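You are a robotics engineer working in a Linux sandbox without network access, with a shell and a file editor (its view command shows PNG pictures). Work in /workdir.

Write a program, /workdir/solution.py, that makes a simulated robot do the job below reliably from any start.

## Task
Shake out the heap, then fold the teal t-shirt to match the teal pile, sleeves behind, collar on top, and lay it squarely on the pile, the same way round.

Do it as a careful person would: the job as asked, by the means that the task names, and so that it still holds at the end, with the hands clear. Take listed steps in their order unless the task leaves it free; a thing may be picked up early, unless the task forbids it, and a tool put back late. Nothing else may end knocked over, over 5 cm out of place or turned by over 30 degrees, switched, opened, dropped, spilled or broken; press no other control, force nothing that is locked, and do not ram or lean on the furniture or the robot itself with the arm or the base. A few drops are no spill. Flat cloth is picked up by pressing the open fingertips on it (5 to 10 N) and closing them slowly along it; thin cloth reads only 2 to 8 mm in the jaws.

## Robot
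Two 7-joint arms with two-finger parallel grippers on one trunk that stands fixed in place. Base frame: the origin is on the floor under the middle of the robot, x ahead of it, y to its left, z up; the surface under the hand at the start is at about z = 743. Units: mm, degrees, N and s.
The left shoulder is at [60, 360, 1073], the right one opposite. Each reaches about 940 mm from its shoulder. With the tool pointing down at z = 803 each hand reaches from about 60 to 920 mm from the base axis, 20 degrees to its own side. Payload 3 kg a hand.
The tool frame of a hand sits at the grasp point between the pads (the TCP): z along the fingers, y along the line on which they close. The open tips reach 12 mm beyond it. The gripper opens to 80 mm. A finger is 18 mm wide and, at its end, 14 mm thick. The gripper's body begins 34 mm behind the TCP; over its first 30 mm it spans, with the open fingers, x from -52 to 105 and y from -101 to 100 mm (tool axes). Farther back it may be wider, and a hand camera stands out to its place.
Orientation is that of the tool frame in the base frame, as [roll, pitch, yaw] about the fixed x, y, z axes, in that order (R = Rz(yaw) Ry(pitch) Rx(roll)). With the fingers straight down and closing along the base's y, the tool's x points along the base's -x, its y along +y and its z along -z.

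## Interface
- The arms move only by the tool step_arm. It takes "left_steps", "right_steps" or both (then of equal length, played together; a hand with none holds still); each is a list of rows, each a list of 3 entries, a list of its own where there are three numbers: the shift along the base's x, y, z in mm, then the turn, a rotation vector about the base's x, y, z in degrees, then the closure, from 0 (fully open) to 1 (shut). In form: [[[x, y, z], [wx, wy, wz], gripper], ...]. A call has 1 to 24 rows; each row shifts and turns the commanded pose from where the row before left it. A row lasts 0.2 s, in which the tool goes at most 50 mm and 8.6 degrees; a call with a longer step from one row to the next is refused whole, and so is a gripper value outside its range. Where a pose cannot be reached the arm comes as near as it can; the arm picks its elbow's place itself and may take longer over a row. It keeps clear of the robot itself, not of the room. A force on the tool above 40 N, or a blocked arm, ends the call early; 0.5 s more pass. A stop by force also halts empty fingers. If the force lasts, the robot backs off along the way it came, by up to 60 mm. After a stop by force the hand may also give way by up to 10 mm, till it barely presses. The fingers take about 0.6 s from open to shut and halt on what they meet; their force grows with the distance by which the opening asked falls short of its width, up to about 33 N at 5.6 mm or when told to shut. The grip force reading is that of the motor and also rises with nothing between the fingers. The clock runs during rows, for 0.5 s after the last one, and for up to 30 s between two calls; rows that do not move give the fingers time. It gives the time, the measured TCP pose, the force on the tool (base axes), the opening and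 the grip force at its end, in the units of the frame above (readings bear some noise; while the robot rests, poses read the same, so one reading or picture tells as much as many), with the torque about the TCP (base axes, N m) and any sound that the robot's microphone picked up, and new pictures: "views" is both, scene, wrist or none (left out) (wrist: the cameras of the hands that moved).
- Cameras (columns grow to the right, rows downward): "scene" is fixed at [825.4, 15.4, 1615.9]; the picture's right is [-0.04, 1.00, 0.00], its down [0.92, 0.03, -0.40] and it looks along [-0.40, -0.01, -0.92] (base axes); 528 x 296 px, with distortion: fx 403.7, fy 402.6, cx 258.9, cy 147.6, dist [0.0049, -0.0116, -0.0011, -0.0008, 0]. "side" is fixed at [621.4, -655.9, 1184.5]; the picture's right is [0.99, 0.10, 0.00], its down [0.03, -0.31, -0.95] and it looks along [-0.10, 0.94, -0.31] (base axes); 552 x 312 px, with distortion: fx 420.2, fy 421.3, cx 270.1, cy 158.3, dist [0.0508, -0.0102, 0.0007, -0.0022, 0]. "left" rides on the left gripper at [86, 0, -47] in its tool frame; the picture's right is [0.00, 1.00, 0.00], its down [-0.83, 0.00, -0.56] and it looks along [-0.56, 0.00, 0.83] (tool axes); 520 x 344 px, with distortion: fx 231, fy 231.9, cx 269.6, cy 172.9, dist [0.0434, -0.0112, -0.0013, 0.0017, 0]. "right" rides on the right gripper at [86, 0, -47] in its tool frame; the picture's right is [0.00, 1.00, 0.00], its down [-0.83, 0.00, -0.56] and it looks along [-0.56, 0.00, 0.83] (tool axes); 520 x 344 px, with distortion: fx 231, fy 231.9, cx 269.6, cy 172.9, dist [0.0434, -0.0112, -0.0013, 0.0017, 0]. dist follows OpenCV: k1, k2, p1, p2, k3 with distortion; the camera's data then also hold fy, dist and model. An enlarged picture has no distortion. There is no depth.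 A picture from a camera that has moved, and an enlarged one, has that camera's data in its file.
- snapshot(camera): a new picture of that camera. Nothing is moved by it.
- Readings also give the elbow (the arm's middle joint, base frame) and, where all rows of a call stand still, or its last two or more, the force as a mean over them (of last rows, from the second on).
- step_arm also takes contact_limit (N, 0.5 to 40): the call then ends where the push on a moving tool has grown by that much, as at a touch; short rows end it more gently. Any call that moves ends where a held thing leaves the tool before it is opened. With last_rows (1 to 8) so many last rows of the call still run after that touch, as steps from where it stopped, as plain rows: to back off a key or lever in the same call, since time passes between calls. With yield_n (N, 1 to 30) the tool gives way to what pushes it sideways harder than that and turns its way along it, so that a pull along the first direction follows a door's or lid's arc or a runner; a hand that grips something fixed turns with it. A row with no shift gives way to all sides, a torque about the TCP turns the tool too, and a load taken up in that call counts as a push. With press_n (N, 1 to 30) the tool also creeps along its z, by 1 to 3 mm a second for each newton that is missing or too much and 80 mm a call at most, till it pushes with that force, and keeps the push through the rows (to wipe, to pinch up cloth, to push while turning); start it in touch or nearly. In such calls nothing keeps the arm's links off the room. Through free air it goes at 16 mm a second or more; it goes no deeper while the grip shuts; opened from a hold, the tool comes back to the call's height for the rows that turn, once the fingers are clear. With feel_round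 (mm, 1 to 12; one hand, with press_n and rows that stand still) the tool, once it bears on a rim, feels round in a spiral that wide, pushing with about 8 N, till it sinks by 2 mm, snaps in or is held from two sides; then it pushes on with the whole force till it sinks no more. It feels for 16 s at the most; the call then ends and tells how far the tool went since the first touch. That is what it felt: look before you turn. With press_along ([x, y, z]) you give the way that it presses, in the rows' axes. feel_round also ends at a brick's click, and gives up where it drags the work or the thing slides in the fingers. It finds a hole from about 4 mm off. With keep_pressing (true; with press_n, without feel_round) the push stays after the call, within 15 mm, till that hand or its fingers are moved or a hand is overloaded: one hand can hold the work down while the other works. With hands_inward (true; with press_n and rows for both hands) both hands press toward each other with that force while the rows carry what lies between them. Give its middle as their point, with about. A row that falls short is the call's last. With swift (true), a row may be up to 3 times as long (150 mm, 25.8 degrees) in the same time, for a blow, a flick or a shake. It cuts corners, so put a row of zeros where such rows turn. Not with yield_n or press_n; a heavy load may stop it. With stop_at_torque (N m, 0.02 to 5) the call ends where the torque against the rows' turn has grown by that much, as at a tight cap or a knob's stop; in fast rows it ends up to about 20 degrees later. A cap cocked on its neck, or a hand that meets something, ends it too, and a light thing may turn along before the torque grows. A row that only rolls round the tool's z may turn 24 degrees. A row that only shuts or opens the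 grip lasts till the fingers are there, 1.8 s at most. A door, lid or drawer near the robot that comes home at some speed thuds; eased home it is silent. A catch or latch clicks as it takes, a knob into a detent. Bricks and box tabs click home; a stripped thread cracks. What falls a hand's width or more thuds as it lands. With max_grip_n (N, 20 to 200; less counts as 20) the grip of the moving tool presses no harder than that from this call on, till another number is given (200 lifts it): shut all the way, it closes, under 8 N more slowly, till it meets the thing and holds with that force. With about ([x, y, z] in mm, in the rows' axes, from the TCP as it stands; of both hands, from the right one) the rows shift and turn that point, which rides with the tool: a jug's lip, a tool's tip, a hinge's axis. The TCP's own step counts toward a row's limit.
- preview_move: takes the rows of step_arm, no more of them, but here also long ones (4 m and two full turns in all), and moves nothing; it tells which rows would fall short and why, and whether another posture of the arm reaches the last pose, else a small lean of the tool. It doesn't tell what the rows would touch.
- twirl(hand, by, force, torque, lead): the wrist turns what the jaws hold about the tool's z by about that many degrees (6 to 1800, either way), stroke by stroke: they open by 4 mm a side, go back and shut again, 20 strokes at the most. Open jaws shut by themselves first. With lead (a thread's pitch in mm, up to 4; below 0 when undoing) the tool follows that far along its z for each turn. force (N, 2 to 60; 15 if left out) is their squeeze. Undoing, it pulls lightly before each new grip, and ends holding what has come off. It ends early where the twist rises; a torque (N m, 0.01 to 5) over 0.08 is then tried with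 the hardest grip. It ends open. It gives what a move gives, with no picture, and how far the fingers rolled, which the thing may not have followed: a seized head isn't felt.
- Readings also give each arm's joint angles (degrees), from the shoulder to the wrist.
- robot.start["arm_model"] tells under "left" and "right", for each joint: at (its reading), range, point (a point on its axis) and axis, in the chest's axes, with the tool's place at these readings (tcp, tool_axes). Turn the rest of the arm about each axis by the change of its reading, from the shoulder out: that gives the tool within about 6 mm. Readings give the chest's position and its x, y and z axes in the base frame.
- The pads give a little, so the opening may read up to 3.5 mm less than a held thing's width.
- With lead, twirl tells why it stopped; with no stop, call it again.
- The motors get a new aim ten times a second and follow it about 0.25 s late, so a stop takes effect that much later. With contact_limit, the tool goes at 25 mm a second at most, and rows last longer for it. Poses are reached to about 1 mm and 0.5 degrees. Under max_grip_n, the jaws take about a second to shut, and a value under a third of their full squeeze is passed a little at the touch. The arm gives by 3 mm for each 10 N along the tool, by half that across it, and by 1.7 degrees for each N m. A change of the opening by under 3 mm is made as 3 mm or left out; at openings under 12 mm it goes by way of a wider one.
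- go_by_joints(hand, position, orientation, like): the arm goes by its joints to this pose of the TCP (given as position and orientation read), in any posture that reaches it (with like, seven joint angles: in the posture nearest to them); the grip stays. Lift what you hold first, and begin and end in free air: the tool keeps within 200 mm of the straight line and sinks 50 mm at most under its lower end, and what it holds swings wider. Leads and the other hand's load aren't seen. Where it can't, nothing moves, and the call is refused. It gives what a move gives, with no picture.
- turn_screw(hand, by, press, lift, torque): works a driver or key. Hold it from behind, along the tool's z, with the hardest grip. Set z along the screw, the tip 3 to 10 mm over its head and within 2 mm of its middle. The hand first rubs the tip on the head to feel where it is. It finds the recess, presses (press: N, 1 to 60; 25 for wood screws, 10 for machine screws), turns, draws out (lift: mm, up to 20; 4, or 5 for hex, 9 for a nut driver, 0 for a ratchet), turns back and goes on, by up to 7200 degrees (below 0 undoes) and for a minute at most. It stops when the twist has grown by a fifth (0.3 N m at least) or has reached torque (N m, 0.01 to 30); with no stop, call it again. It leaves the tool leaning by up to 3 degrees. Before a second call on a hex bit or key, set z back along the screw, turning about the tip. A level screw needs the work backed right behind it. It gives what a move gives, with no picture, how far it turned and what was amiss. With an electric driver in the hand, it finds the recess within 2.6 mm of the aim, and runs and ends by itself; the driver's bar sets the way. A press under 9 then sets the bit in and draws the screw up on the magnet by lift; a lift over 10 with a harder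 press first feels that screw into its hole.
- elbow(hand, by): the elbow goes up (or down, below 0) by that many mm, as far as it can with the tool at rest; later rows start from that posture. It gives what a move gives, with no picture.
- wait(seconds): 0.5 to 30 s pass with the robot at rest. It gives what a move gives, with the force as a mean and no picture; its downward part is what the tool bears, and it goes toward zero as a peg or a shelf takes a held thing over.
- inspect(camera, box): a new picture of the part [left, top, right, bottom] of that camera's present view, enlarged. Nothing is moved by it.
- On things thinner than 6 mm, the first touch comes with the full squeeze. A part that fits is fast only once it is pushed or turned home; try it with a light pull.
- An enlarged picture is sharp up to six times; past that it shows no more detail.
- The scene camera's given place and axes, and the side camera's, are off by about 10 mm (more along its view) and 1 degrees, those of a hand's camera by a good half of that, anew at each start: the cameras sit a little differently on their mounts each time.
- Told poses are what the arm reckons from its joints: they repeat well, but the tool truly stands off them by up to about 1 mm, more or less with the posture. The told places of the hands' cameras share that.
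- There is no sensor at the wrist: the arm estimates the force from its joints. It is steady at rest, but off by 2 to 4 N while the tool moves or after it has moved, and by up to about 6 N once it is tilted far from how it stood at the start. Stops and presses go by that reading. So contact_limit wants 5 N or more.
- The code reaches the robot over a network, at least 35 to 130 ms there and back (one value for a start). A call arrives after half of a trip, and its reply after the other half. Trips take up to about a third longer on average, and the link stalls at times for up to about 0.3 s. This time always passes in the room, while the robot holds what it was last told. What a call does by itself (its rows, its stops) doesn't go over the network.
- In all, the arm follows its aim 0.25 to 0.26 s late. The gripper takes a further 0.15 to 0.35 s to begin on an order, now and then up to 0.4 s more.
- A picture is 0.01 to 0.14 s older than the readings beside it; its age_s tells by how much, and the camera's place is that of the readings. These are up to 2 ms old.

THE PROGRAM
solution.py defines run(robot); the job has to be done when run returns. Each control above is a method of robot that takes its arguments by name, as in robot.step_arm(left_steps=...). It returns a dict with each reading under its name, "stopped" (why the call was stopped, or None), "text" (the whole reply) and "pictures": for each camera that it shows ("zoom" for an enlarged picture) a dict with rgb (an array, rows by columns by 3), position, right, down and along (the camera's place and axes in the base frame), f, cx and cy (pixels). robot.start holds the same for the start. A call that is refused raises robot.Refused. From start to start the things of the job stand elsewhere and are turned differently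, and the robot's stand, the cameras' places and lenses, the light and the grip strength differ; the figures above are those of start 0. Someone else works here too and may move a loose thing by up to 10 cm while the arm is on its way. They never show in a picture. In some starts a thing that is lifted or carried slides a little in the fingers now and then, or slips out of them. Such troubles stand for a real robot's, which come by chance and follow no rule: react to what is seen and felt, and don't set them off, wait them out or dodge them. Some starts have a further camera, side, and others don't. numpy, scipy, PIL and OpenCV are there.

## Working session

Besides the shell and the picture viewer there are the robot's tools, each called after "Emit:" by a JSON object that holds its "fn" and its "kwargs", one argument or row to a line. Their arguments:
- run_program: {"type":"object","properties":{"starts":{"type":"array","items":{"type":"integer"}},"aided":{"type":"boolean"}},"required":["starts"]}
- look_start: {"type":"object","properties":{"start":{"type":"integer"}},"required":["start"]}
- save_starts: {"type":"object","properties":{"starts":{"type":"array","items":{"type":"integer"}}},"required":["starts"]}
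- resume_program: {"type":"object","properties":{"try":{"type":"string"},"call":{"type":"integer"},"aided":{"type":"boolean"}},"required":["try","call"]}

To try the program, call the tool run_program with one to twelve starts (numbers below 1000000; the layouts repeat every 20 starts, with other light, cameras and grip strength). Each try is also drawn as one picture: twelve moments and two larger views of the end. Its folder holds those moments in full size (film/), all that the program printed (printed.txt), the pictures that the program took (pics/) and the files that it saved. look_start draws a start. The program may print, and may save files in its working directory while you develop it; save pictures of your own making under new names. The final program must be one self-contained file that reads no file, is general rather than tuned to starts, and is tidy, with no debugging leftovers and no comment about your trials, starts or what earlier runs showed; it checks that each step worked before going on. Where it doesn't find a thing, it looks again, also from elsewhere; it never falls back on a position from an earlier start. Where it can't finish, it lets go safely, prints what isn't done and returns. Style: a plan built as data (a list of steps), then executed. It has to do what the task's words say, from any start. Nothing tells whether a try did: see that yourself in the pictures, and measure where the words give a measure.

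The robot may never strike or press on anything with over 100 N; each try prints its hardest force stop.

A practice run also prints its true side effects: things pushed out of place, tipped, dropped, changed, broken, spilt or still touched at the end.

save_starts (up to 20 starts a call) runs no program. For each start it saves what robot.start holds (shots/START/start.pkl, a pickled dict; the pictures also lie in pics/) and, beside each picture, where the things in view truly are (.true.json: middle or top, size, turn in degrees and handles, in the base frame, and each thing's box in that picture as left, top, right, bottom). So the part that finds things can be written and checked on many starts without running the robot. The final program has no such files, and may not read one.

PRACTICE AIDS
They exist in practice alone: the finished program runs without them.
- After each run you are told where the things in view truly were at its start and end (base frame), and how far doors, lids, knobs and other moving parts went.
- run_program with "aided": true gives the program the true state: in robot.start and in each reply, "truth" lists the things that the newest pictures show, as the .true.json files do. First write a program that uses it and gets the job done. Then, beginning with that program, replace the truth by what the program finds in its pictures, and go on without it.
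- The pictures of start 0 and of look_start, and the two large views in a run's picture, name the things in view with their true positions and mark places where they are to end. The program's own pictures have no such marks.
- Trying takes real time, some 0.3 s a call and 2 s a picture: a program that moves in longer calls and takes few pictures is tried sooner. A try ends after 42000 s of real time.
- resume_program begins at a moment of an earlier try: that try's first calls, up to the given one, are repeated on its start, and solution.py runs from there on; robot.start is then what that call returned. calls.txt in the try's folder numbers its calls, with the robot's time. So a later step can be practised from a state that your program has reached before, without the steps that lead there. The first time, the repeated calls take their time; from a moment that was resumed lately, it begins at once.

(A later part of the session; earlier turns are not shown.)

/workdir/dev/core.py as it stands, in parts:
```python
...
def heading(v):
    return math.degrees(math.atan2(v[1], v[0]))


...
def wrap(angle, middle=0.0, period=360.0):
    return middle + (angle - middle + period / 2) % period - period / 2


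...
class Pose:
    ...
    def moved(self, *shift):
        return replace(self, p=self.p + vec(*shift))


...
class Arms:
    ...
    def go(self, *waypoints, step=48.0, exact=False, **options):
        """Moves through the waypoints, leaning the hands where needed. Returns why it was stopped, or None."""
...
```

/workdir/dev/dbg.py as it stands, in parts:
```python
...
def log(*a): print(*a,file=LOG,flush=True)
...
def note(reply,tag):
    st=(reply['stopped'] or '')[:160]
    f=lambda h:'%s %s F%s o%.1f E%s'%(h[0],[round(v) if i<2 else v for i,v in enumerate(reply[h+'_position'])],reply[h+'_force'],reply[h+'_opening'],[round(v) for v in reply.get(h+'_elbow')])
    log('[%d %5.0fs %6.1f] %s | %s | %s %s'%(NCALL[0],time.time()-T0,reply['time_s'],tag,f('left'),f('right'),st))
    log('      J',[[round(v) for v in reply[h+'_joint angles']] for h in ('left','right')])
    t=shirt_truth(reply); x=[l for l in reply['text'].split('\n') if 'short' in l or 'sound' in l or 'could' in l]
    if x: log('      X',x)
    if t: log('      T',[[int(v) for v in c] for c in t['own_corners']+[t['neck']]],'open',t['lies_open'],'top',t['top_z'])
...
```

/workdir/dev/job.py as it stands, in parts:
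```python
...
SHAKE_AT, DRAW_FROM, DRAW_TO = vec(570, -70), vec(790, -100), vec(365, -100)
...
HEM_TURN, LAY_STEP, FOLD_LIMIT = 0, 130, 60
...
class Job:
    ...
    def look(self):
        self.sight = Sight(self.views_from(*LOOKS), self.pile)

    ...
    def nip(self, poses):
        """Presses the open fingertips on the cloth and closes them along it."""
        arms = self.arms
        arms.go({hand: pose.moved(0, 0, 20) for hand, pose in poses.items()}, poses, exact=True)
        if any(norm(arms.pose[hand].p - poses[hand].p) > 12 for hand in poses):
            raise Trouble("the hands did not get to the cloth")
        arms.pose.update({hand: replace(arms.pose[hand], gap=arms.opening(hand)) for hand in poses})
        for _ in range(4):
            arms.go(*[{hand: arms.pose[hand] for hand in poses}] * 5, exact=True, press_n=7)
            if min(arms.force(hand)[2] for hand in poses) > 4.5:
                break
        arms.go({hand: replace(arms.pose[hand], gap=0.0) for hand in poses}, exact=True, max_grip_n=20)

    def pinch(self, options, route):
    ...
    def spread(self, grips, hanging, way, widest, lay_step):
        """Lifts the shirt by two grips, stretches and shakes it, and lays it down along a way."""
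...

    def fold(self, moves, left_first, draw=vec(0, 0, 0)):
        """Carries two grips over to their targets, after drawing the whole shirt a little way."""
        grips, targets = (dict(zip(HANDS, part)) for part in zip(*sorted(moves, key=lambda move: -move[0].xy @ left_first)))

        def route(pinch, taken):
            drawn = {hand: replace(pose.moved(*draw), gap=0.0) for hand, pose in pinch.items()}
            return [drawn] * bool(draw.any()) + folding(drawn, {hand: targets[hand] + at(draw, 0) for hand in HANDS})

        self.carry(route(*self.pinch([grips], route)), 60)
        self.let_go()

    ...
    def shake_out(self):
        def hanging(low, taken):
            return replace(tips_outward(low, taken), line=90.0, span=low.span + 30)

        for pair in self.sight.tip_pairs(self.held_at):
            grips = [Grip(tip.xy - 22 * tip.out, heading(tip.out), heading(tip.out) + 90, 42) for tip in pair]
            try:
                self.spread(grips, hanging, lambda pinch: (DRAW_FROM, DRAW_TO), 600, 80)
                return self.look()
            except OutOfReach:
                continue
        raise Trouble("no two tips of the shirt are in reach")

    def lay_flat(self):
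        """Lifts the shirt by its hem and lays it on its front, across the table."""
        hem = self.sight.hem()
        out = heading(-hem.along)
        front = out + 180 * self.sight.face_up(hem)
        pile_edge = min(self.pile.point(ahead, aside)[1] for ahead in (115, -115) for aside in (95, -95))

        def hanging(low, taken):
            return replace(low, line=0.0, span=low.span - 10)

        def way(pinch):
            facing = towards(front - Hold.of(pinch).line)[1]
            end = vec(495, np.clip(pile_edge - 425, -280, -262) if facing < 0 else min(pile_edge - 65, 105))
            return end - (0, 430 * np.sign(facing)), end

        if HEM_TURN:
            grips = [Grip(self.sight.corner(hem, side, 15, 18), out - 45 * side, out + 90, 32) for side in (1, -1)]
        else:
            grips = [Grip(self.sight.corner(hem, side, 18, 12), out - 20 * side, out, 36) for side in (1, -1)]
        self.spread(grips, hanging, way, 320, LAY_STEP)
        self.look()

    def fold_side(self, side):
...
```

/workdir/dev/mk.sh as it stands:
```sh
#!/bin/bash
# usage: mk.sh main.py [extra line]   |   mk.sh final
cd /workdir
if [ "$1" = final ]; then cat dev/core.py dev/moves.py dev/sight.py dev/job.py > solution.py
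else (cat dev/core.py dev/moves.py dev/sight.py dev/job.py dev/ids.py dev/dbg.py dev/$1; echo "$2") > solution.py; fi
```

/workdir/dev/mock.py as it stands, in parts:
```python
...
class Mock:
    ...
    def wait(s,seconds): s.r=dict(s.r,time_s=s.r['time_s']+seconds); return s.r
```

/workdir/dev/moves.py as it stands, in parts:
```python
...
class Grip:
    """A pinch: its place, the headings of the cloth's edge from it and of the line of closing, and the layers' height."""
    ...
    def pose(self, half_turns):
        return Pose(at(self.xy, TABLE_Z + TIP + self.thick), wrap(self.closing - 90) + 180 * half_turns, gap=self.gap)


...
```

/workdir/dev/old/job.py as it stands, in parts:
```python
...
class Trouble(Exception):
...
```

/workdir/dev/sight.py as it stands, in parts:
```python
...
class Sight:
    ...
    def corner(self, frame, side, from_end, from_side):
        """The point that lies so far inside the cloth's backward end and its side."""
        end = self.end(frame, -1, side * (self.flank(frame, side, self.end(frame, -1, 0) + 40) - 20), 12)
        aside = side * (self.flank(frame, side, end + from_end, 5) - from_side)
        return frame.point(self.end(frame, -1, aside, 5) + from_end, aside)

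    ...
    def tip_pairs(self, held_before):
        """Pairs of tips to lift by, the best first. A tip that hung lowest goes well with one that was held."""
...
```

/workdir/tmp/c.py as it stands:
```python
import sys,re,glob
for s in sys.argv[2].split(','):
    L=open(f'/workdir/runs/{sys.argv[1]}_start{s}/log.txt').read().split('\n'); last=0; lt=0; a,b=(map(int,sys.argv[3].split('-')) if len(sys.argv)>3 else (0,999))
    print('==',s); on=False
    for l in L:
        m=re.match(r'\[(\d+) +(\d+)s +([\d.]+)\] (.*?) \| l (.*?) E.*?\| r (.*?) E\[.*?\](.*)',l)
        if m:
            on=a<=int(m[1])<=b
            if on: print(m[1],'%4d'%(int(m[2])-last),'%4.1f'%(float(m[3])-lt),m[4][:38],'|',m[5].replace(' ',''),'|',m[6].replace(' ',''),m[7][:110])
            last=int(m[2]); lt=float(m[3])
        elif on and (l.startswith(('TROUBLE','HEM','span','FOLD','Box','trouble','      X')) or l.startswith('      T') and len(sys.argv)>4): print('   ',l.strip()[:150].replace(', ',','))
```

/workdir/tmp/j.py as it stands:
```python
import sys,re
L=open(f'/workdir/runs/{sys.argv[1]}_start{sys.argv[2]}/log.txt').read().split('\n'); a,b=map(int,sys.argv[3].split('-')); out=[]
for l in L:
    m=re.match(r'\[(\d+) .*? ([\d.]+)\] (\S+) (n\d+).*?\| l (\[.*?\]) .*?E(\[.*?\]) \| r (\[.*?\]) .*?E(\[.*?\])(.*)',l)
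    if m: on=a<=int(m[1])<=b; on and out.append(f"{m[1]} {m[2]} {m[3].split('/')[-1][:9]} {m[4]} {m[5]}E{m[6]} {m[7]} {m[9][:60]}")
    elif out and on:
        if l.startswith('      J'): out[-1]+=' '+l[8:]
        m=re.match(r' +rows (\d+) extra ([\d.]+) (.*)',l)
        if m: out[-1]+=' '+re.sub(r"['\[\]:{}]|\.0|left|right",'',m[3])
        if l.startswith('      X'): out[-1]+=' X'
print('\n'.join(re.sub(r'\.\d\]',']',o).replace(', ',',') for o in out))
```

```bash
cd /workdir && grep -n "SENSE\|TROUBLE\|trouble" runs/021_start16/log.txt | cut -c1-150; grep -n "SENSE\|TROUBLE\|trouble" runs/021_start12/log.txt | cut -c1-150;  grep -n "SENSE\|TROUBLE\|trouble" runs/021_start2/log.txt | cut -c1-150; grep -n "SENSE\|TROUBLE\|trouble" runs/021_start5/log.txt | cut -c1-150
```

```text
15:trouble 0.0 [([723.0, -118.0], -2)]
38:trouble 0.0 [([687.0, 23.0], 65), ([569.0, -231.0], 65)]
93:SENSE -1 [495.26 104.8 ]
94:trouble 0.0 [([638.0, 113.0], 6), ([735.0, -179.0], 6)]
127:trouble 0.0 [([359.0, 86.0], -174), ([324.0, -223.0], -174)]
163:trouble 0.0 [([418.0, 95.0], 96), ([576.0, 111.0], 96)]
204:trouble 0.0 [([518.0, -98.0], 96)]
258:trouble 142.6 [([739.0, -210.0], 140), ([524.0, -31.0], 140)]
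259:TROUBLE the hands cannot get there
264:SENSE -1 [505.94676347 328.06200079]
265:trouble 1.8 [([648.0, 337.0], 6), ([745.0, 43.0], 6)]
274:TROUBLE the hands did not get to the cloth
283:trouble 1.8 [([369.0, 308.0], -174), ([334.0, 1.0], -174)]
316:trouble 66.7 [([428.0, 319.0], 96), ([588.0, 335.0], 96)]
317:TROUBLE the hands cannot get there
329:trouble 0.0 [([492.0, 343.0], 96)]
15:trouble 0.0 [([685.0, -123.0], -51)]
38:trouble 0.0 [([518.0, -29.0], 50), ([741.0, -216.0], 50)]
87:SENSE -1 [495.02        90.87992854]
88:trouble 0.0 [([635.0, 85.0], 0), ([701.0, -217.0], 0)]
124:trouble 0.0 [([355.0, 85.0], -180), ([289.0, -217.0], -180)]
160:trouble 0.0 [([416.0, 89.0], 90), ([576.0, 89.0], 90)]
201:trouble 0.0 [([431.0, -115.0], 90), ([561.0, -115.0], 90)]
259:trouble 4.6 [([563.0, 15.0], 25), ([687.0, -249.0], 25)]
317:SENSE 1 [ 494.76       -269.34007146]
318:trouble 0.0 [([289.0, 39.0], 180), ([355.0, -263.0], 180)]
354:trouble 0.0 [([701.0, 39.0], 0), ([635.0, -263.0], 0)]
387:trouble 0.1 [([414.0, -267.0], -90), ([574.0, -267.0], -90)]
428:trouble 0.0 [([559.0, -111.0], -90), ([429.0, -111.0], -90)]
483:trouble 2.2 [([539.0, 394.0], 153), ([480.0, 278.0], 153)]
495:TROUBLE the hands did not get to the cloth
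131:trouble 0.0 [([668.0, -114.0], 9)]
157:trouble 0.0 [([687.0, 29.0], -25), ([563.0, -235.0], -25)]
209:SENSE -1 [495.04        93.62746368]
210:trouble 0.0 [([633.0, 74.0], -6), ([666.0, -235.0], -6)]
243:trouble 0.0 [([352.0, 103.0], 174), ([255.0, -191.0], 174)]
276:trouble 0.0 [([414.0, 101.0], 84), ([572.0, 85.0], 84)]
320:trouble 6.8 [([400.0, -100.0], 84), ([544.0, -114.0], 84)]
388:trouble 2.5 [([518.0, -29.0], 50), ([741.0, -216.0], 50)]
443:SENSE 1 [ 495.26       -266.53253632]
444:trouble 0.0 [([324.0, 61.0], 174), ([359.0, -248.0], 174)]
480:trouble 0.0 [([735.0, 19.0], -6), ([638.0, -275.0], -6)]
513:trouble 0.0 [([418.0, -257.0], -96), ([576.0, -273.0], -96)]
554:trouble inf [([583.0, -130.0], -96), ([440.0, -114.0], -96)]
555:TROUBLE the hands cannot get there
15:trouble 0.0 [([685.0, -121.0], -52)]
38:trouble 0.0 [([518.0, -29.0], 50), ([741.0, -216.0], 50)]
93:SENSE 1 [ 495.46 -261.34]
94:trouble 0.0 [([324.0, 67.0], 174), ([359.0, -242.0], 174)]
130:trouble 0.0 [([735.0, 23.0], -6), ([638.0, -269.0], -6)]
163:trouble 0.0 [([418.0, -253.0], -96), ([576.0, -269.0], -96)]
204:trouble inf [([581.0, -120.0], -96), ([442.0, -104.0], -96)]
205:TROUBLE the hands cannot get there
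214:trouble 0.3 [([563.0, 15.0], 25), ([687.0, -249.0], 25)]
266:SENSE -1 [494.82 105.06]
267:trouble 0.0 [([631.0, 86.0], -6), ([666.0, -223.0], -6)]
300:trouble 0.0 [([352.0, 113.0], 174), ([255.0, -179.0], 174)]
333:trouble 0.0 [([414.0, 113.0], 84), ([572.0, 95.0], 84)]
374:trouble 0.7 [([403.0, -98.0], 84), ([542.0, -114.0], 84)]
```

```bash
cd /workdir && sed -n 483,496p runs/021_start12/log.txt | cut -c1-330; sed -n 265,274p runs/021_start16/log.txt | cut -c1-250
```

```text
trouble 2.2 [([539.0, 394.0], 153), ([480.0, 278.0], 153)]
[163   975s  273.4] move_bundle/pinch n6 c1.6 swift | l [538, 395, 959.7] F[-0.7, 1.0, 1.1] o46.0 E[204, 359, 1366] | r [480, 277, 959.9] F[1.9, -2.2, 0.4] o46.0 E[327, -248, 1225] 
      J [[8, 12, -14, 118, 4, 76, -124], [9, 54, 57, 92, -38, 34, 8]]
      T [[1056, -222, 741], [949, -213, 745], [971, -272, 771], [1075, -136, 743], [884, -149, 745]] open 0.24 top 828.0
      rows 6 extra 2.6 {'left': (1, -117, [26.0, 4.0]), 'right': (1, 63, [1.0, -30.0])}
[164   979s  276.1] pinch/untwist n0 c0.0 hand like | l [538, 394, 959.4] F[-0.3, 1.3, 1.0] o46.0 E[204, 358, 1366] | r [480, 276, 959.8] F[0.1, -3.4, -1.0] o46.0 E[204, -157, 1285] 
      J [[8, 12, -14, 118, 4, 76, -124], [55, 35, 0, 92, 34, 33, -34]]
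      T [[1056, -222, 741], [949, -213, 745], [971, -272, 771], [1075, -136, 743], [884, -149, 745]] open 0.24 top 828.0
[165   984s  278.8] pinch/nip n5 c0.0  | l [538, 395, 839.9] F[1.2, 2.3, 0.8] o46.0 E[215, 414, 1355] | r [479, 278, 835.3] F[0.7, -1.1, -2.3] o46.0 E[199, -103, 1219] stopped in row 5 (left hand): the arm was blocked; the commanded pose is now the measured one
      J [[-31, 16, 25, 138, -7, 32, -118], [64, 49, -9, 86, 19, 31, -20]]
      T [[1056, -222, 741], [949, -213, 745], [971, -272, 771], [1075, -136, 743], [884, -149, 745]] open 0.24 top 828.0
      rows 5 extra 1.7 {'left': (32, -117, [2.0, 4.0]), 'right': (27, 63, [-7.0, -14.0])}
TROUBLE the hands did not get to the cloth
[166   988s  280.6] dry/let_go n2 c0.1 swift | l [538, 395, 920.2] F[1.4, 0.8, 1.0] o46.0 E[180, 391, 1375] | r [480, 279, 922.8] F[-0.2, -3.9, -1.0] o46.0 E[228, -145, 1253] 
trouble 1.8 [([648.0, 337.0], 6), ([745.0, 43.0], 6)]
[96   610s  145.8] fold/pinch n6 c0.1 swift | l [648, 338, 959.5] F[1.0, 1.5, 1.5] o30.1 E[218, 357, 1359] | r [744, 42, 960.0] F[-0.7, -0.4, 0.6] o30.0 E[329, -226, 1201] 
      J [[0, 14, 2, 117, -1, 49, -81], [25, 52, 6, 56, 7, 67, -70]]
      T [[983, -113, 745], [909, -211, 744], [938, -260, 781], [1041, -221, 741], [897, -234, 750]] open 0.24 top 827.0
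      rows 6 extra 1.3 {'left': (1, -84, [0.0, 0.0]), 'right': (1, 96, [1.0, -12.0])}
[97   613s  147.5] pinch/nip n5 c0.0  | l [649, 336, 793.5] F[0.8, 0.6, 1.1] o30.0 E[300, 351, 1294] | r [744, 42, 789.9] F[0.8, -1.0, -0.5] o30.0 E[349, -216, 1126] stopped in row 5 (left hand): the force on the tool passed its limit at 48 N (the re
      J [[2, 33, 0, 118, -1, 30, -81], [25, 66, 6, 57, 7, 53, -72]]
      T [[983, -113, 745], [909, -211, 744], [938, -260, 781], [1041, -221, 741], [897, -234, 750]] open 0.24 top 827.0
      rows 5 extra 0.7 {'left': (32, -84, [0.0, 0.0]), 'right': (28, 96, [1.0, -12.0])}
TROUBLE the hands did not get to the cloth
```

```bash
cd /workdir && for s in 0 9 15; do python3 tmp/j.py 021 $s 76-104 | cut -c1-200 | grep -v "views_fro\|pinch/nip\| nip "; echo; done
```

```text
76 127.4 move_bund n6 [416,-151,969]E[144,233,1362] [572,-150,969]   [[58,13,-3,124,7,26,49],[15,13,-1,117,31,64,-183]]  (0,0,-8,16), (1,180,16,-24)
77 129.2 move_bund n6 [555,-31,1056]E[180,272,1364] [624,-172,1056]   [[36,12,1,106,8,57,-31],[20,8,-4,112,10,59,-104]]  (1,-64,0,8), (1,115,0,-8)
78 132.5 move_bund n9 [643,432,1056]E[205,357,1366] [712,292,1056]   [[10,12,-16,105,-6,71,-68],[43,60,5,48,6,22,-77]]  (1,-64,8,-8), (1,115,-32,-40)
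79 136.7 move_bund n10 [499,362,813]E[222,379,1356] [567,222,813]   [[-11,15,9,143,10,30,-76],[48,56,1,71,6,46,-72]]  (1,-64,8,8), (1,115,0,-8)
80 138.8 let_go n2 [489,358,848]E[187,371,1374] [556,217,848]   [[-11,8,10,145,11,35,-75],[49,50,-1,77,8,47,-72]]  (1,-64,8,8), (0,116,-0,-8)
81 140.7 let_go n2 [487,359,919]E[201,375,1367] [556,217,919]   [[-11,11,8,126,5,75,-69],[45,41,4,84,12,44,-76]]  (2,-64,32,8), (0,116,-0,-16)
91 150.6 untwist n0 [570,60,1169]E[255,282,1323] [571,-240,1170]   [[17,26,12,68,9,112,31],[10,13,1,85,5,110,12]]
94 155.3 pinch n9 [494,-100,960]E[192,260,1355] [782,-152,959]   [[29,16,18,122,5,25,31],[-1,47,23,67,-8,70,-152]]  (1,-10,-8,17), (1,170,4,-9)
98 164.4 spread n10 [712,-69,1201]E[304,286,1277] [429,-70,1199]   [[3,40,46,58,-15,70,-141],[6,-27,26,127,15,67,26]]  (2,-180,-8,24), (0,0,-8,-8)
99 165.4 stretch n2 [730,-71,1200]E[317,267,1252] [410,-69,1199]   [[8,46,44,48,-16,74,-142],[7,-30,26,129,16,67,26]]  (1,-180,-8,24), (1,0,-8,-8)
100 169.0 spread n9 [726,-70,1247]E[299,274,1279] [415,-70,1250]   [[7,39,43,53,-17,68,-141],[8,-30,22,124,22,71,23]]  (2,-180,-16,24), (0,0,-8,-16)
101 172.1 untwist n0 [726,-70,1248]E[271,236,1289] [415,-70,1250]   [[31,34,-1,53,14,68,-152],[8,-30,22,124,22,71,23]]
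102 173.3 spread n3 [649,165,1183]E[200,340,1367] [339,167,1185]   [[8,11,0,91,34,82,-178],[13,-8,44,114,22,52,47]]  (3,-180,8,32), (1,0,0,-24)
103 175.5 spread n6 [646,-262,769]E[282,120,1082] [345,-262,769]   [[48,74,-2,54,14,25,-144],[-5,15,17,157,30,33,-17]]  (1,-180,-16,24), (1,0,24,-16)
104 177.1 let_go n2 [646,-261,804]E[280,122,1113] [345,-262,804]   [[48,68,-2,59,13,25,-143],[-6,7,17,158,29,40,-15]]  (1,-180,-16,24), (1,0,24,-16)

78 124.3 move_bund n7 [558,-62,1000]E[213,262,1345] [429,-62,999]   [[30,19,6,106,29,51,-163],[-24,-20,59,143,44,46,5]]  (1,-180,8,24), (1,0,0,-16)
79 126.1 move_bund n6 [596,-46,1057]E[221,233,1328] [584,-176,1057]   [[42,24,-10,87,16,72,-67],[-26,-3,44,126,10,47,-73]]  (1,-95,8,8), (1,84,-8,-8)
80 129.7 move_bund n10 [713,433,1057]E[245,336,1341] [699,304,1058]   [[19,21,-27,95,2,65,-103],[30,65,34,46,-36,25,-26]]  (3,-95,0,-8), (3,84,-32,-40)
81 133.4 move_bund n10 [569,449,814]E[267,314,1322] [555,320,813]   [[24,27,-29,129,-6,34,-94],[27,75,43,61,-29,32,-29]]  (1,-95,8,-16), (1,84,0,-32)
82 134.9 let_go n2 [558,450,849]E[238,323,1344] [543,321,848]   [[26,21,-32,132,-10,38,-93],[25,70,43,67,-29,31,-26]]  (1,-95,8,-16), (1,84,0,-32)
83 136.2 let_go n2 [557,451,920]E[193,343,1371] [543,321,919]   [[27,11,-34,131,-15,48,-91],[18,68,54,70,-22,35,-33]]  (1,-95,8,-16), (1,84,8,-40)
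92 146.5 pinch n7 [564,448,960]E[196,338,1369] [550,320,959]   [[32,12,-40,122,-3,63,-102],[19,69,60,62,-35,49,-24]]  (2,-96,15,-8), (1,84,6,-32)
93 148.6 untwist n0 [564,446,961]E[193,375,1371] [550,320,959]   [[-6,10,-1,121,-11,64,-96],[19,69,60,62,-35,49,-24]]
94 151.4 untwist n0 [564,446,961]E[192,375,1371] [550,320,959]   [[-6,9,-1,122,-11,64,-96],[51,52,0,62,34,48,-52]]
98 161.3 move_bund n8 [684,436,1055]E[217,373,1359] [670,308,1056]   [[-4,14,-1,102,-9,63,-96],[50,56,-5,53,26,28,-53]]  (2,-96,0,-8), (1,84,-24,-40)
99 162.6 move_bund n3 [709,435,1057]E[239,374,1346] [694,308,1058]   [[-4,19,0,96,-9,65,-96],[51,60,-9,48,22,22,-51]]  (1,-96,0,-8), (3,84,-32,-40)
100 166.3 move_bund n10 [570,449,814]E[263,372,1328] [557,320,813]   [[-1,24,-6,128,-24,37,-82],[52,66,1,61,35,32,-58]]  (1,-96,8,-16), (1,84,0,-32)
101 168.5 let_go n2 [557,450,848]E[234,372,1349] [546,320,848]   [[-2,18,-5,131,-24,40,-83],[52,60,1,66,34,32,-57]]  (1,-96,8,-16), (2,84,-0,-32)
102 170.3 let_go n2 [557,450,920]E[191,370,1372] [545,322,919]   [[-2,9,-4,131,-21,49,-87],[45,54,9,68,40,39,-63]]  (0,-96,8,-16), (1,84,8,-40)

77 130.9 move_bund n7 [560,-60,1000]E[228,284,1343] [430,-61,999]   [[14,20,23,107,22,48,-158],[-24,-19,59,142,43,46,5]]  (1,-180,8,24), (1,0,0,-16)
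78 133.9 move_bund n7 [572,-48,1057]E[197,260,1352] [607,-172,1057]   [[35,17,2,100,7,59,-41],[-25,5,41,117,15,55,-98]]  (1,-75,0,8), (2,105,0,-16)
79 136.8 move_bund n9 [683,410,1057]E[217,355,1359] [717,286,1056]   [[11,14,-17,102,5,64,-82],[36,62,17,46,-35,25,-42]]  (0,-75,0,0), (1,105,-40,-32)
80 139.9 move_bund n10 [536,370,814]E[241,340,1344] [571,244,814]   [[12,20,-12,136,7,33,-81],[22,63,36,76,-23,32,-52]]  (0,-75,8,0), (1,105,0,-24)
81 142.1 let_go n2 [524,367,849]E[210,345,1363] [561,242,849]   [[13,13,-13,138,5,37,-79],[20,58,37,81,-22,33,-51]]  (0,-75,8,-0), (1,105,-0,-24)
82 143.2 let_go n2 [524,367,920]E[204,348,1366] [560,241,920]   [[12,12,-13,125,2,68,-77],[18,52,40,82,-20,38,-50]]  (0,-75,24,-0), (0,105,0,-24)
91 152.2 pinch n6 [531,368,959]E[192,353,1371] [565,243,959]   [[14,10,-18,122,9,74,-83],[18,54,44,71,-20,55,-50]]  (1,-75,24,8), (1,105,5,-19)
92 154.4 untwist n0 [531,368,959]E[192,353,1371] [566,243,958]   [[14,10,-18,122,9,74,-83],[45,45,2,71,20,54,-69]]
96 164.7 move_bund n8 [646,401,1057]E[206,388,1364] [680,275,1058]   [[-21,13,19,103,-4,73,-75],[47,52,-3,57,13,33,-68]]  (1,-75,8,0), (1,106,-24,-32)
97 166.0 move_bund n2 [684,411,1056]E[194,387,1369] [718,284,1057]   [[-22,10,18,110,-4,52,-77],[51,60,-13,49,6,21,-61]]  (0,-75,-8,0), (1,106,-40,-32)
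98 169.1 move_bund n10 [537,370,814]E[240,401,1342] [571,244,814]   [[-21,20,18,136,-12,34,-67],[43,56,7,76,20,32,-75]]  (0,-75,8,0), (1,106,0,-24)
99 171.1 let_go n2 [525,367,849]E[209,389,1362] [559,242,849]   [[-22,14,20,138,-8,37,-69],[43,50,7,82,20,32,-74]]  (0,-75,8,-0), (1,106,0,-24)
100 172.3 let_go n2 [525,367,920]E[204,385,1365] [559,242,919]   [[-22,12,22,125,-5,68,-72],[43,43,7,83,19,38,-71]]  (1,-75,24,-0), (0,106,0,-24)
```

```bash
cd /workdir && cat > tmp/e.py <<'E'
import sys,re,glob
for d in sorted(glob.glob(f'/workdir/runs/{sys.argv[1]}_start*'),key=lambda d:int(d.split('start')[1])):
    out=[]
    for l in open(d+'/log.txt'):
        m=re.match(r'\[(\d+) .*?\] (\S+) (n\d+).*?\| l (\[.*?\]) .*?E(\[.*?\]) \| r (\[.*?\]) .*?E(\[.*?\])(.*)',l)
        if m and (eval(m[5])[1]>392 or eval(m[7])[1]<-400): out.append(f"{m[1]}:{m[2].split('/')[-1][:8]}:{eval(m[5])[1]},{eval(m[7])[1]}")
    print(d[-7:],' '.join(out))
E
python3 tmp/e.py 021; grep -n "the arm was blocked" runs/02[01]*/log.txt | sed 's/F\[[^]]*\]//g' | cut -c1-220 | head -20
```

```text
_start0 47:pinch:273,-430 151:move_bun:270,-465 152:move_bun:267,-506 157:views_fr:321,-435 160:views_fr:337,-435 162:views_fr:320,-421 167:nip:401,-140 168:nip:401,-140 169:nip:401,-140 171:move_bun:396,-145 172:move_bun:398,-132 173:move_bun:423,-116 174:let_go:400,-121 175:let_go:411,-148 176:views_fr:395,-304
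_start1 
_start2 85:pinch:278,-422
_start3 118:pinch:266,-427
_start4 117:views_fr:278,-430
_start5 104:pinch:288,-403
_start6 29:spread:156,-451 33:views_fr:304,-421 34:untwist:269,-421 48:pinch:277,-436
_start7 124:spread:151,-439 141:pinch:274,-403
_start9 84:views_fr:311,-401 87:views_fr:330,-401 140:pinch:274,-403
start12 158:views_fr:330,-401 165:nip:414,-103
start15 98:move_bun:401,-142 124:let_go:403,-262 139:pinch:277,-422
start16 29:spread:159,-408
runs/020_start0/log.txt:255:[98   488s  143.2] fold_in_half/fold n6 c0.0 swift | l [573, 60, 963.3]  o0.0 E[349, 504, 1125] | r [413, 77, 961.8]  o0.0 E[151, -284, 1377] stopped in row 6 (left hand): the arm was blocked 
runs/020_start0/log.txt:259:TROUBLE stopped in row 6 (left hand): the arm was blocked (upper arm on something outside); the commanded pose is now the measured one
runs/020_start0/log.txt:345:[130   648s  199.0] lay_on_pile/move_bundle n7 c0.1 swift | l [499, 363, 947.0]  o0.0 E[147, 451, 1374] | r [566, 222, 946.9]  o0.0 E[282, -173, 1223] stopped in row 3 (left hand): the arm was
runs/020_start0/log.txt:349:TROUBLE stopped in row 3 (left hand): the arm was blocked (forearm on something outside); the commanded pose is now the measured one
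runs/020_start1/log.txt:299:[116   563s  167.6] lay_on_pile/move_bundle n8 c0.3 swift | l [706, 268, 1083.5]  o0.0 E[252, 420, 1331] | r [652, 149, 1079.3]  o0.0 E[289, -225, 1263] stopped in row 8 (left hand): the arm w
runs/020_start1/log.txt:303:TROUBLE stopped in row 8 (left hand): the arm was blocked (forearm on something outside); the commanded pose is now the measured one
runs/020_start12/log.txt:255:[98   527s  134.1] look_at_pile/views_from n7 c0.1 swift | l [613, 56, 987.4]  o79.8 E[364, 435, 1167] | r [528, -285, 1039.5]  o79.8 E[107, -346, 1396] stopped in row 7 (left hand): the arm 
runs/020_start12/log.txt:286:[109   599s  155.1] lay_on_pile/move_bundle n8 c0.2 swift | l [600, 108, 1086.7]  o0.0 E[254, 428, 1326] | r [475, 81, 1086.2]  o0.0 E[133, -292, 1384] stopped in row 4 (left hand): the arm w
runs/020_start12/log.txt:290:TROUBLE stopped in row 4 (left hand): the arm was blocked (forearm on something outside); the commanded pose is now the measured one
runs/020_start15/log.txt:302:[117   567s  170.6] lay_on_pile/move_bundle n6 c0.3 swift | l [651, 147, 1086.5]  o0.0 E[245, 429, 1333] | r [544, 82, 1084.7]  o0.0 E[200, -272, 1355] stopped in row 6 (left hand): the arm w
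runs/020_start15/log.txt:306:TROUBLE stopped in row 6 (left hand): the arm was blocked (forearm on something outside); the commanded pose is now the measured one
runs/020_start4/log.txt:174:[70   361s   96.9] pinch/nip n5 c0.0  | l [256, 24, 952.5]  o30.2 E[134, 258, 1374] | r [353, -272, 952.3]  o30.0 E[-91, -296, 1355] stopped in row 2 (left hand): the arm was blocked (arm near
runs/020_start4/log.txt:237:[89   463s  130.3] fold_in_half/fold n6 c0.0 swift | l [533, 118, 910.1]  o0.0 E[266, 420, 1319] | r [374, 102, 911.6]  o0.0 E[205, -283, 1355] stopped in row 6 (left hand): the arm was blocke
runs/020_start4/log.txt:241:TROUBLE stopped in row 6 (left hand): the arm was blocked (forearm on something outside); the commanded pose is now the measured one
runs/020_start4/log.txt:276:[102   539s  156.2] lay_on_pile/move_bundle n10 c0.2 swift | l [611, 176, 1084.6]  o0.0 E[239, 426, 1338] | r [506, 104, 1085.1]  o0.0 E[172, -255, 1361] stopped in row 5 (left hand): the arm 
runs/020_start4/log.txt:280:TROUBLE stopped in row 5 (left hand): the arm was blocked; the commanded pose is now the measured one
runs/020_start6/log.txt:262:[100   565s  160.5] fold_in_half/fold n6 c0.0 swift | l [570, 8, 1001.9]  o0.0 E[362, 434, 1173] | r [414, 27, 1001.1]  o0.3 E[86, -307, 1394] stopped in row 4 (left hand): the arm was blocked
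runs/020_start6/log.txt:266:TROUBLE stopped in row 4 (left hand): the arm was blocked (upper arm on something outside); the commanded pose is now the measured one
runs/020_start6/log.txt:295:[111   632s  183.7] lay_on_pile/move_bundle n8 c0.2 swift | l [621, 146, 1086.1]  o0.0 E[246, 429, 1332] | r [498, 101, 1086.8]  o0.0 E[188, -296, 1367] stopped in row 4 (left hand): the arm w
runs/020_start6/log.txt:299:TROUBLE stopped in row 4 (left hand): the arm was blocked (forearm on something outside); the commanded pose is now the measured one
```

```bash
cd /workdir && python3 - <<'E'
import re
p='dev/moves.py'; s=open(p).read()
s=s.replace("wrap(self.closing - 90) + 180 * half_turns","wrap(self.closing - 90, 0, 180) + 180 * half_turns")
open(p,'w').write(s)
p='dev/job.py'; s=open(p).read()
s=s.replace("""        arms.go({hand: replace(arms.pose[hand], gap=0.0) for hand in poses}, exact=True, max_grip_n=20)
""","""        shut = {hand: replace(arms.pose[hand], gap=0.0) for hand in poses}
        arms.go({hand: pose.moved(1.2, 0, 0) for hand, pose in shut.items()}, shut, exact=True, max_grip_n=20)
        for _ in range(4):
            arms.wait(0.5)
            if min(arms.reply[hand + "_gripper_force"] for hand in poses) > 12:
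                break
""")
s=s.replace("""        if HEM_TURN:
            grips = [Grip(self.sight.corner(hem, side, 15, 18), out - 45 * side, out + 90, 32) for side in (1, -1)]
        else:
            grips = [Grip(self.sight.corner(hem, side, 18, 12), out - 20 * side, out, 36) for side in (1, -1)]
        self.spread(grips, hanging, way, 320, LAY_STEP)
        self.look()
""","""        choices = [[Grip(self.sight.corner(hem, side, 18, 12), out - 20 * side, out, 36) for side in (1, -1)],
                   [Grip(self.sight.corner(hem, side, 15, 18), out - 45 * side, out + 90, 32) for side in (1, -1)]]
        self.spread_any(choices[::-1] if HEM_TURN else choices, hanging, way, 320, LAY_STEP)
""")
s=s.replace("""        for pair in self.sight.tip_pairs(self.held_at):
            grips = [Grip(tip.xy - 22 * tip.out, heading(tip.out), heading(tip.out) + 90, 42) for tip in pair]
            try:
                self.spread(grips, hanging, lambda pinch: (DRAW_FROM, DRAW_TO), 600, 80)
                return self.look()
            except OutOfReach:
                continue
        raise Trouble("no two tips of the shirt are in reach")
""","""        choices = [[Grip(tip.xy - 22 * tip.out, heading(tip.out), heading(tip.out) + 90, 42) for tip in pair]
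                   for pair in self.sight.tip_pairs(self.held_at)]
        self.spread_any(choices, hanging, lambda pinch: (DRAW_FROM, DRAW_TO), 600, 80)
""")
s=s.replace("""    def fold(self, moves""","""    def spread_any(self, choices, *how):
        for grips in choices:
            try:
                self.spread(grips, *how)
                return self.look()
            except OutOfReach:
                continue
        raise Trouble("the shirt's tips are out of reach")

    def fold(self, moves""")
open(p,'w').write(s)
p='dev/dbg.py'; s=open(p).read()
s=s.replace("'%s %s F%s o%.1f E%s'","'%s %s F%s o%.1f/%.0f E%s'").replace("reply[h+'_opening'],[","reply[h+'_opening'],reply[h+'_gripper_force'],[")
open(p,'w').write(s)
E
cat dev/mock.py; cat tmp/m.py
```

```text
"""Kinematic stand-in without cloth: checks rows, reach and clearances."""
import pickle,numpy as np,sys,runpy
from scipy.spatial.transform import Rotation as Rot
class Refused(Exception): pass
class Mock:
    Refused=Refused
    def __init__(s,start,G,pics):
        s.start=pickle.load(open(f'/workdir/shots/{start}/start.pkl','rb')); s.G=G; s.pics=pics; s.n=0
        s.r={k:v for k,v in s.start.items() if k!='pictures'}
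        s.start['truth']=pics(0,'left')[1]
    def step_arm(s,**kw):
        G=s.G; r=s.r=dict(s.r); n=len(kw.get('left_steps') or kw.get('right_steps')); assert 1<=n<=24
        k=3 if kw.get('swift') else 1; worst=[1e9,0,1e9]
        for i in range(n):
            for h in ('left','right'):
                if h+'_steps' not in kw: continue
                d,w,g=kw[h+'_steps'][i]; assert np.linalg.norm(d)<=50*k and np.linalg.norm(w)<=8.6*k and 0<=g<=1
                r[h+'_position']=(np.array(r[h+'_position'])+d).round(2).tolist()
                r[h+'_orientation']=(Rot.from_rotvec(w,degrees=True)*Rot.from_euler('xyz',r[h+'_orientation'],degrees=True)).as_euler('xyz',degrees=True).tolist()
                r[h+'_opening']=max(80*(1-g),3)
        r['time_s']+=0.2*n+0.65; r['stopped']=None
        return r
    def snapshot(s,camera):
        p,t=s.pics(s.n//2,camera); s.n+=1
        return dict(s.r,pictures={camera:p},truth=t)
    def go_by_joints(s,**kw): return s.r
    def elbow(s,**kw): return s.r
    def preview_move(s,**kw): return 0
    def inspect(s,**kw): return s.r
    def wait(s,seconds): s.r=dict(s.r,time_s=s.r['time_s']+seconds); return s.r
import sys,os,time; sys.path.insert(0,'/workdir/dev'); os.chdir('/workdir/tmp')
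from mock import *
import importlib.util
for s in map(int,sys.argv[1:]):
    sp=importlib.util.spec_from_file_location('sol','/workdir/solution.py'); m=importlib.util.module_from_spec(sp); sys.modules['sol']=m; sp.loader.exec_module(m); G=vars(m)
    def pics(i,h):
        p,hh,mm,t=pickle.load(open(f'/workdir/runs/004_start{s}/s{min(i,2)}_{h}.pkl','rb')) if i<4 or not os.path.exists(f'/workdir/runs/004_start{s}/a_{h}.pkl') else pickle.load(open(f'/workdir/runs/004_start{s}/a_{h}.pkl','rb'))
        return p,t
    t=time.time(); r=Mock(s,G,pics); G['run'](r); print(s,r.r['time_s'],time.time()-t)
    L=open('log.txt').read()
    if 'Traceback' in L: print(L[-900:])
    print([l for l in L.split('\n') if 'TROUBLE' in l])
```

```bash
cd /workdir && bash dev/mk.sh d1.py "DRY=True" && timeout 500 python3 tmp/m.py 2 5 2>&1 | tail -8; grep "trouble" tmp/log.txt | cut -c1-80; bash dev/mk.sh d1.py "DRY=False"; python3 -c "import ast;ast.parse(open('solution.py').read())"; sed -i 's/ E\.\*?\\| r/ E.*?\\| r/' tmp/c.py
```

```text
2 265.45000000000033 10.217554569244385
[]
5 232.40000000000026 11.857730388641357
[]
trouble 0.0 [([685.0, -121.0], -53)]
trouble 0.0 [([518.0, -29.0], 50), ([741.0, -216.0], 50)]
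trouble 0.0 [([324.0, 65.0], 174), ([357.0, -242.0], 174)]
trouble 0.0 [([735.0, 23.0], -6), ([638.0, -271.0], -6)]
trouble 0.0 [([418.0, -253.0], -96), ([576.0, -269.0], -96)]
trouble 1.7 [([581.0, -120.0], -96), ([442.0, -104.0], -96)]
trouble 3.9 [([568.0, 361.0], 176), ([559.0, 221.0], 176)]
trouble 0.3 [([563.0, 15.0], 25), ([687.0, -249.0], 25)]
trouble 0.0 [([633.0, 86.0], -6), ([666.0, -223.0], -6)]
trouble 0.0 [([352.0, 113.0], 174), ([255.0, -179.0], 174)]
trouble 0.0 [([414.0, 113.0], 84), ([572.0, 95.0], 84)]
trouble 1.7 [([402.0, -99.0], 84), ([541.0, -114.0], 84)]
```

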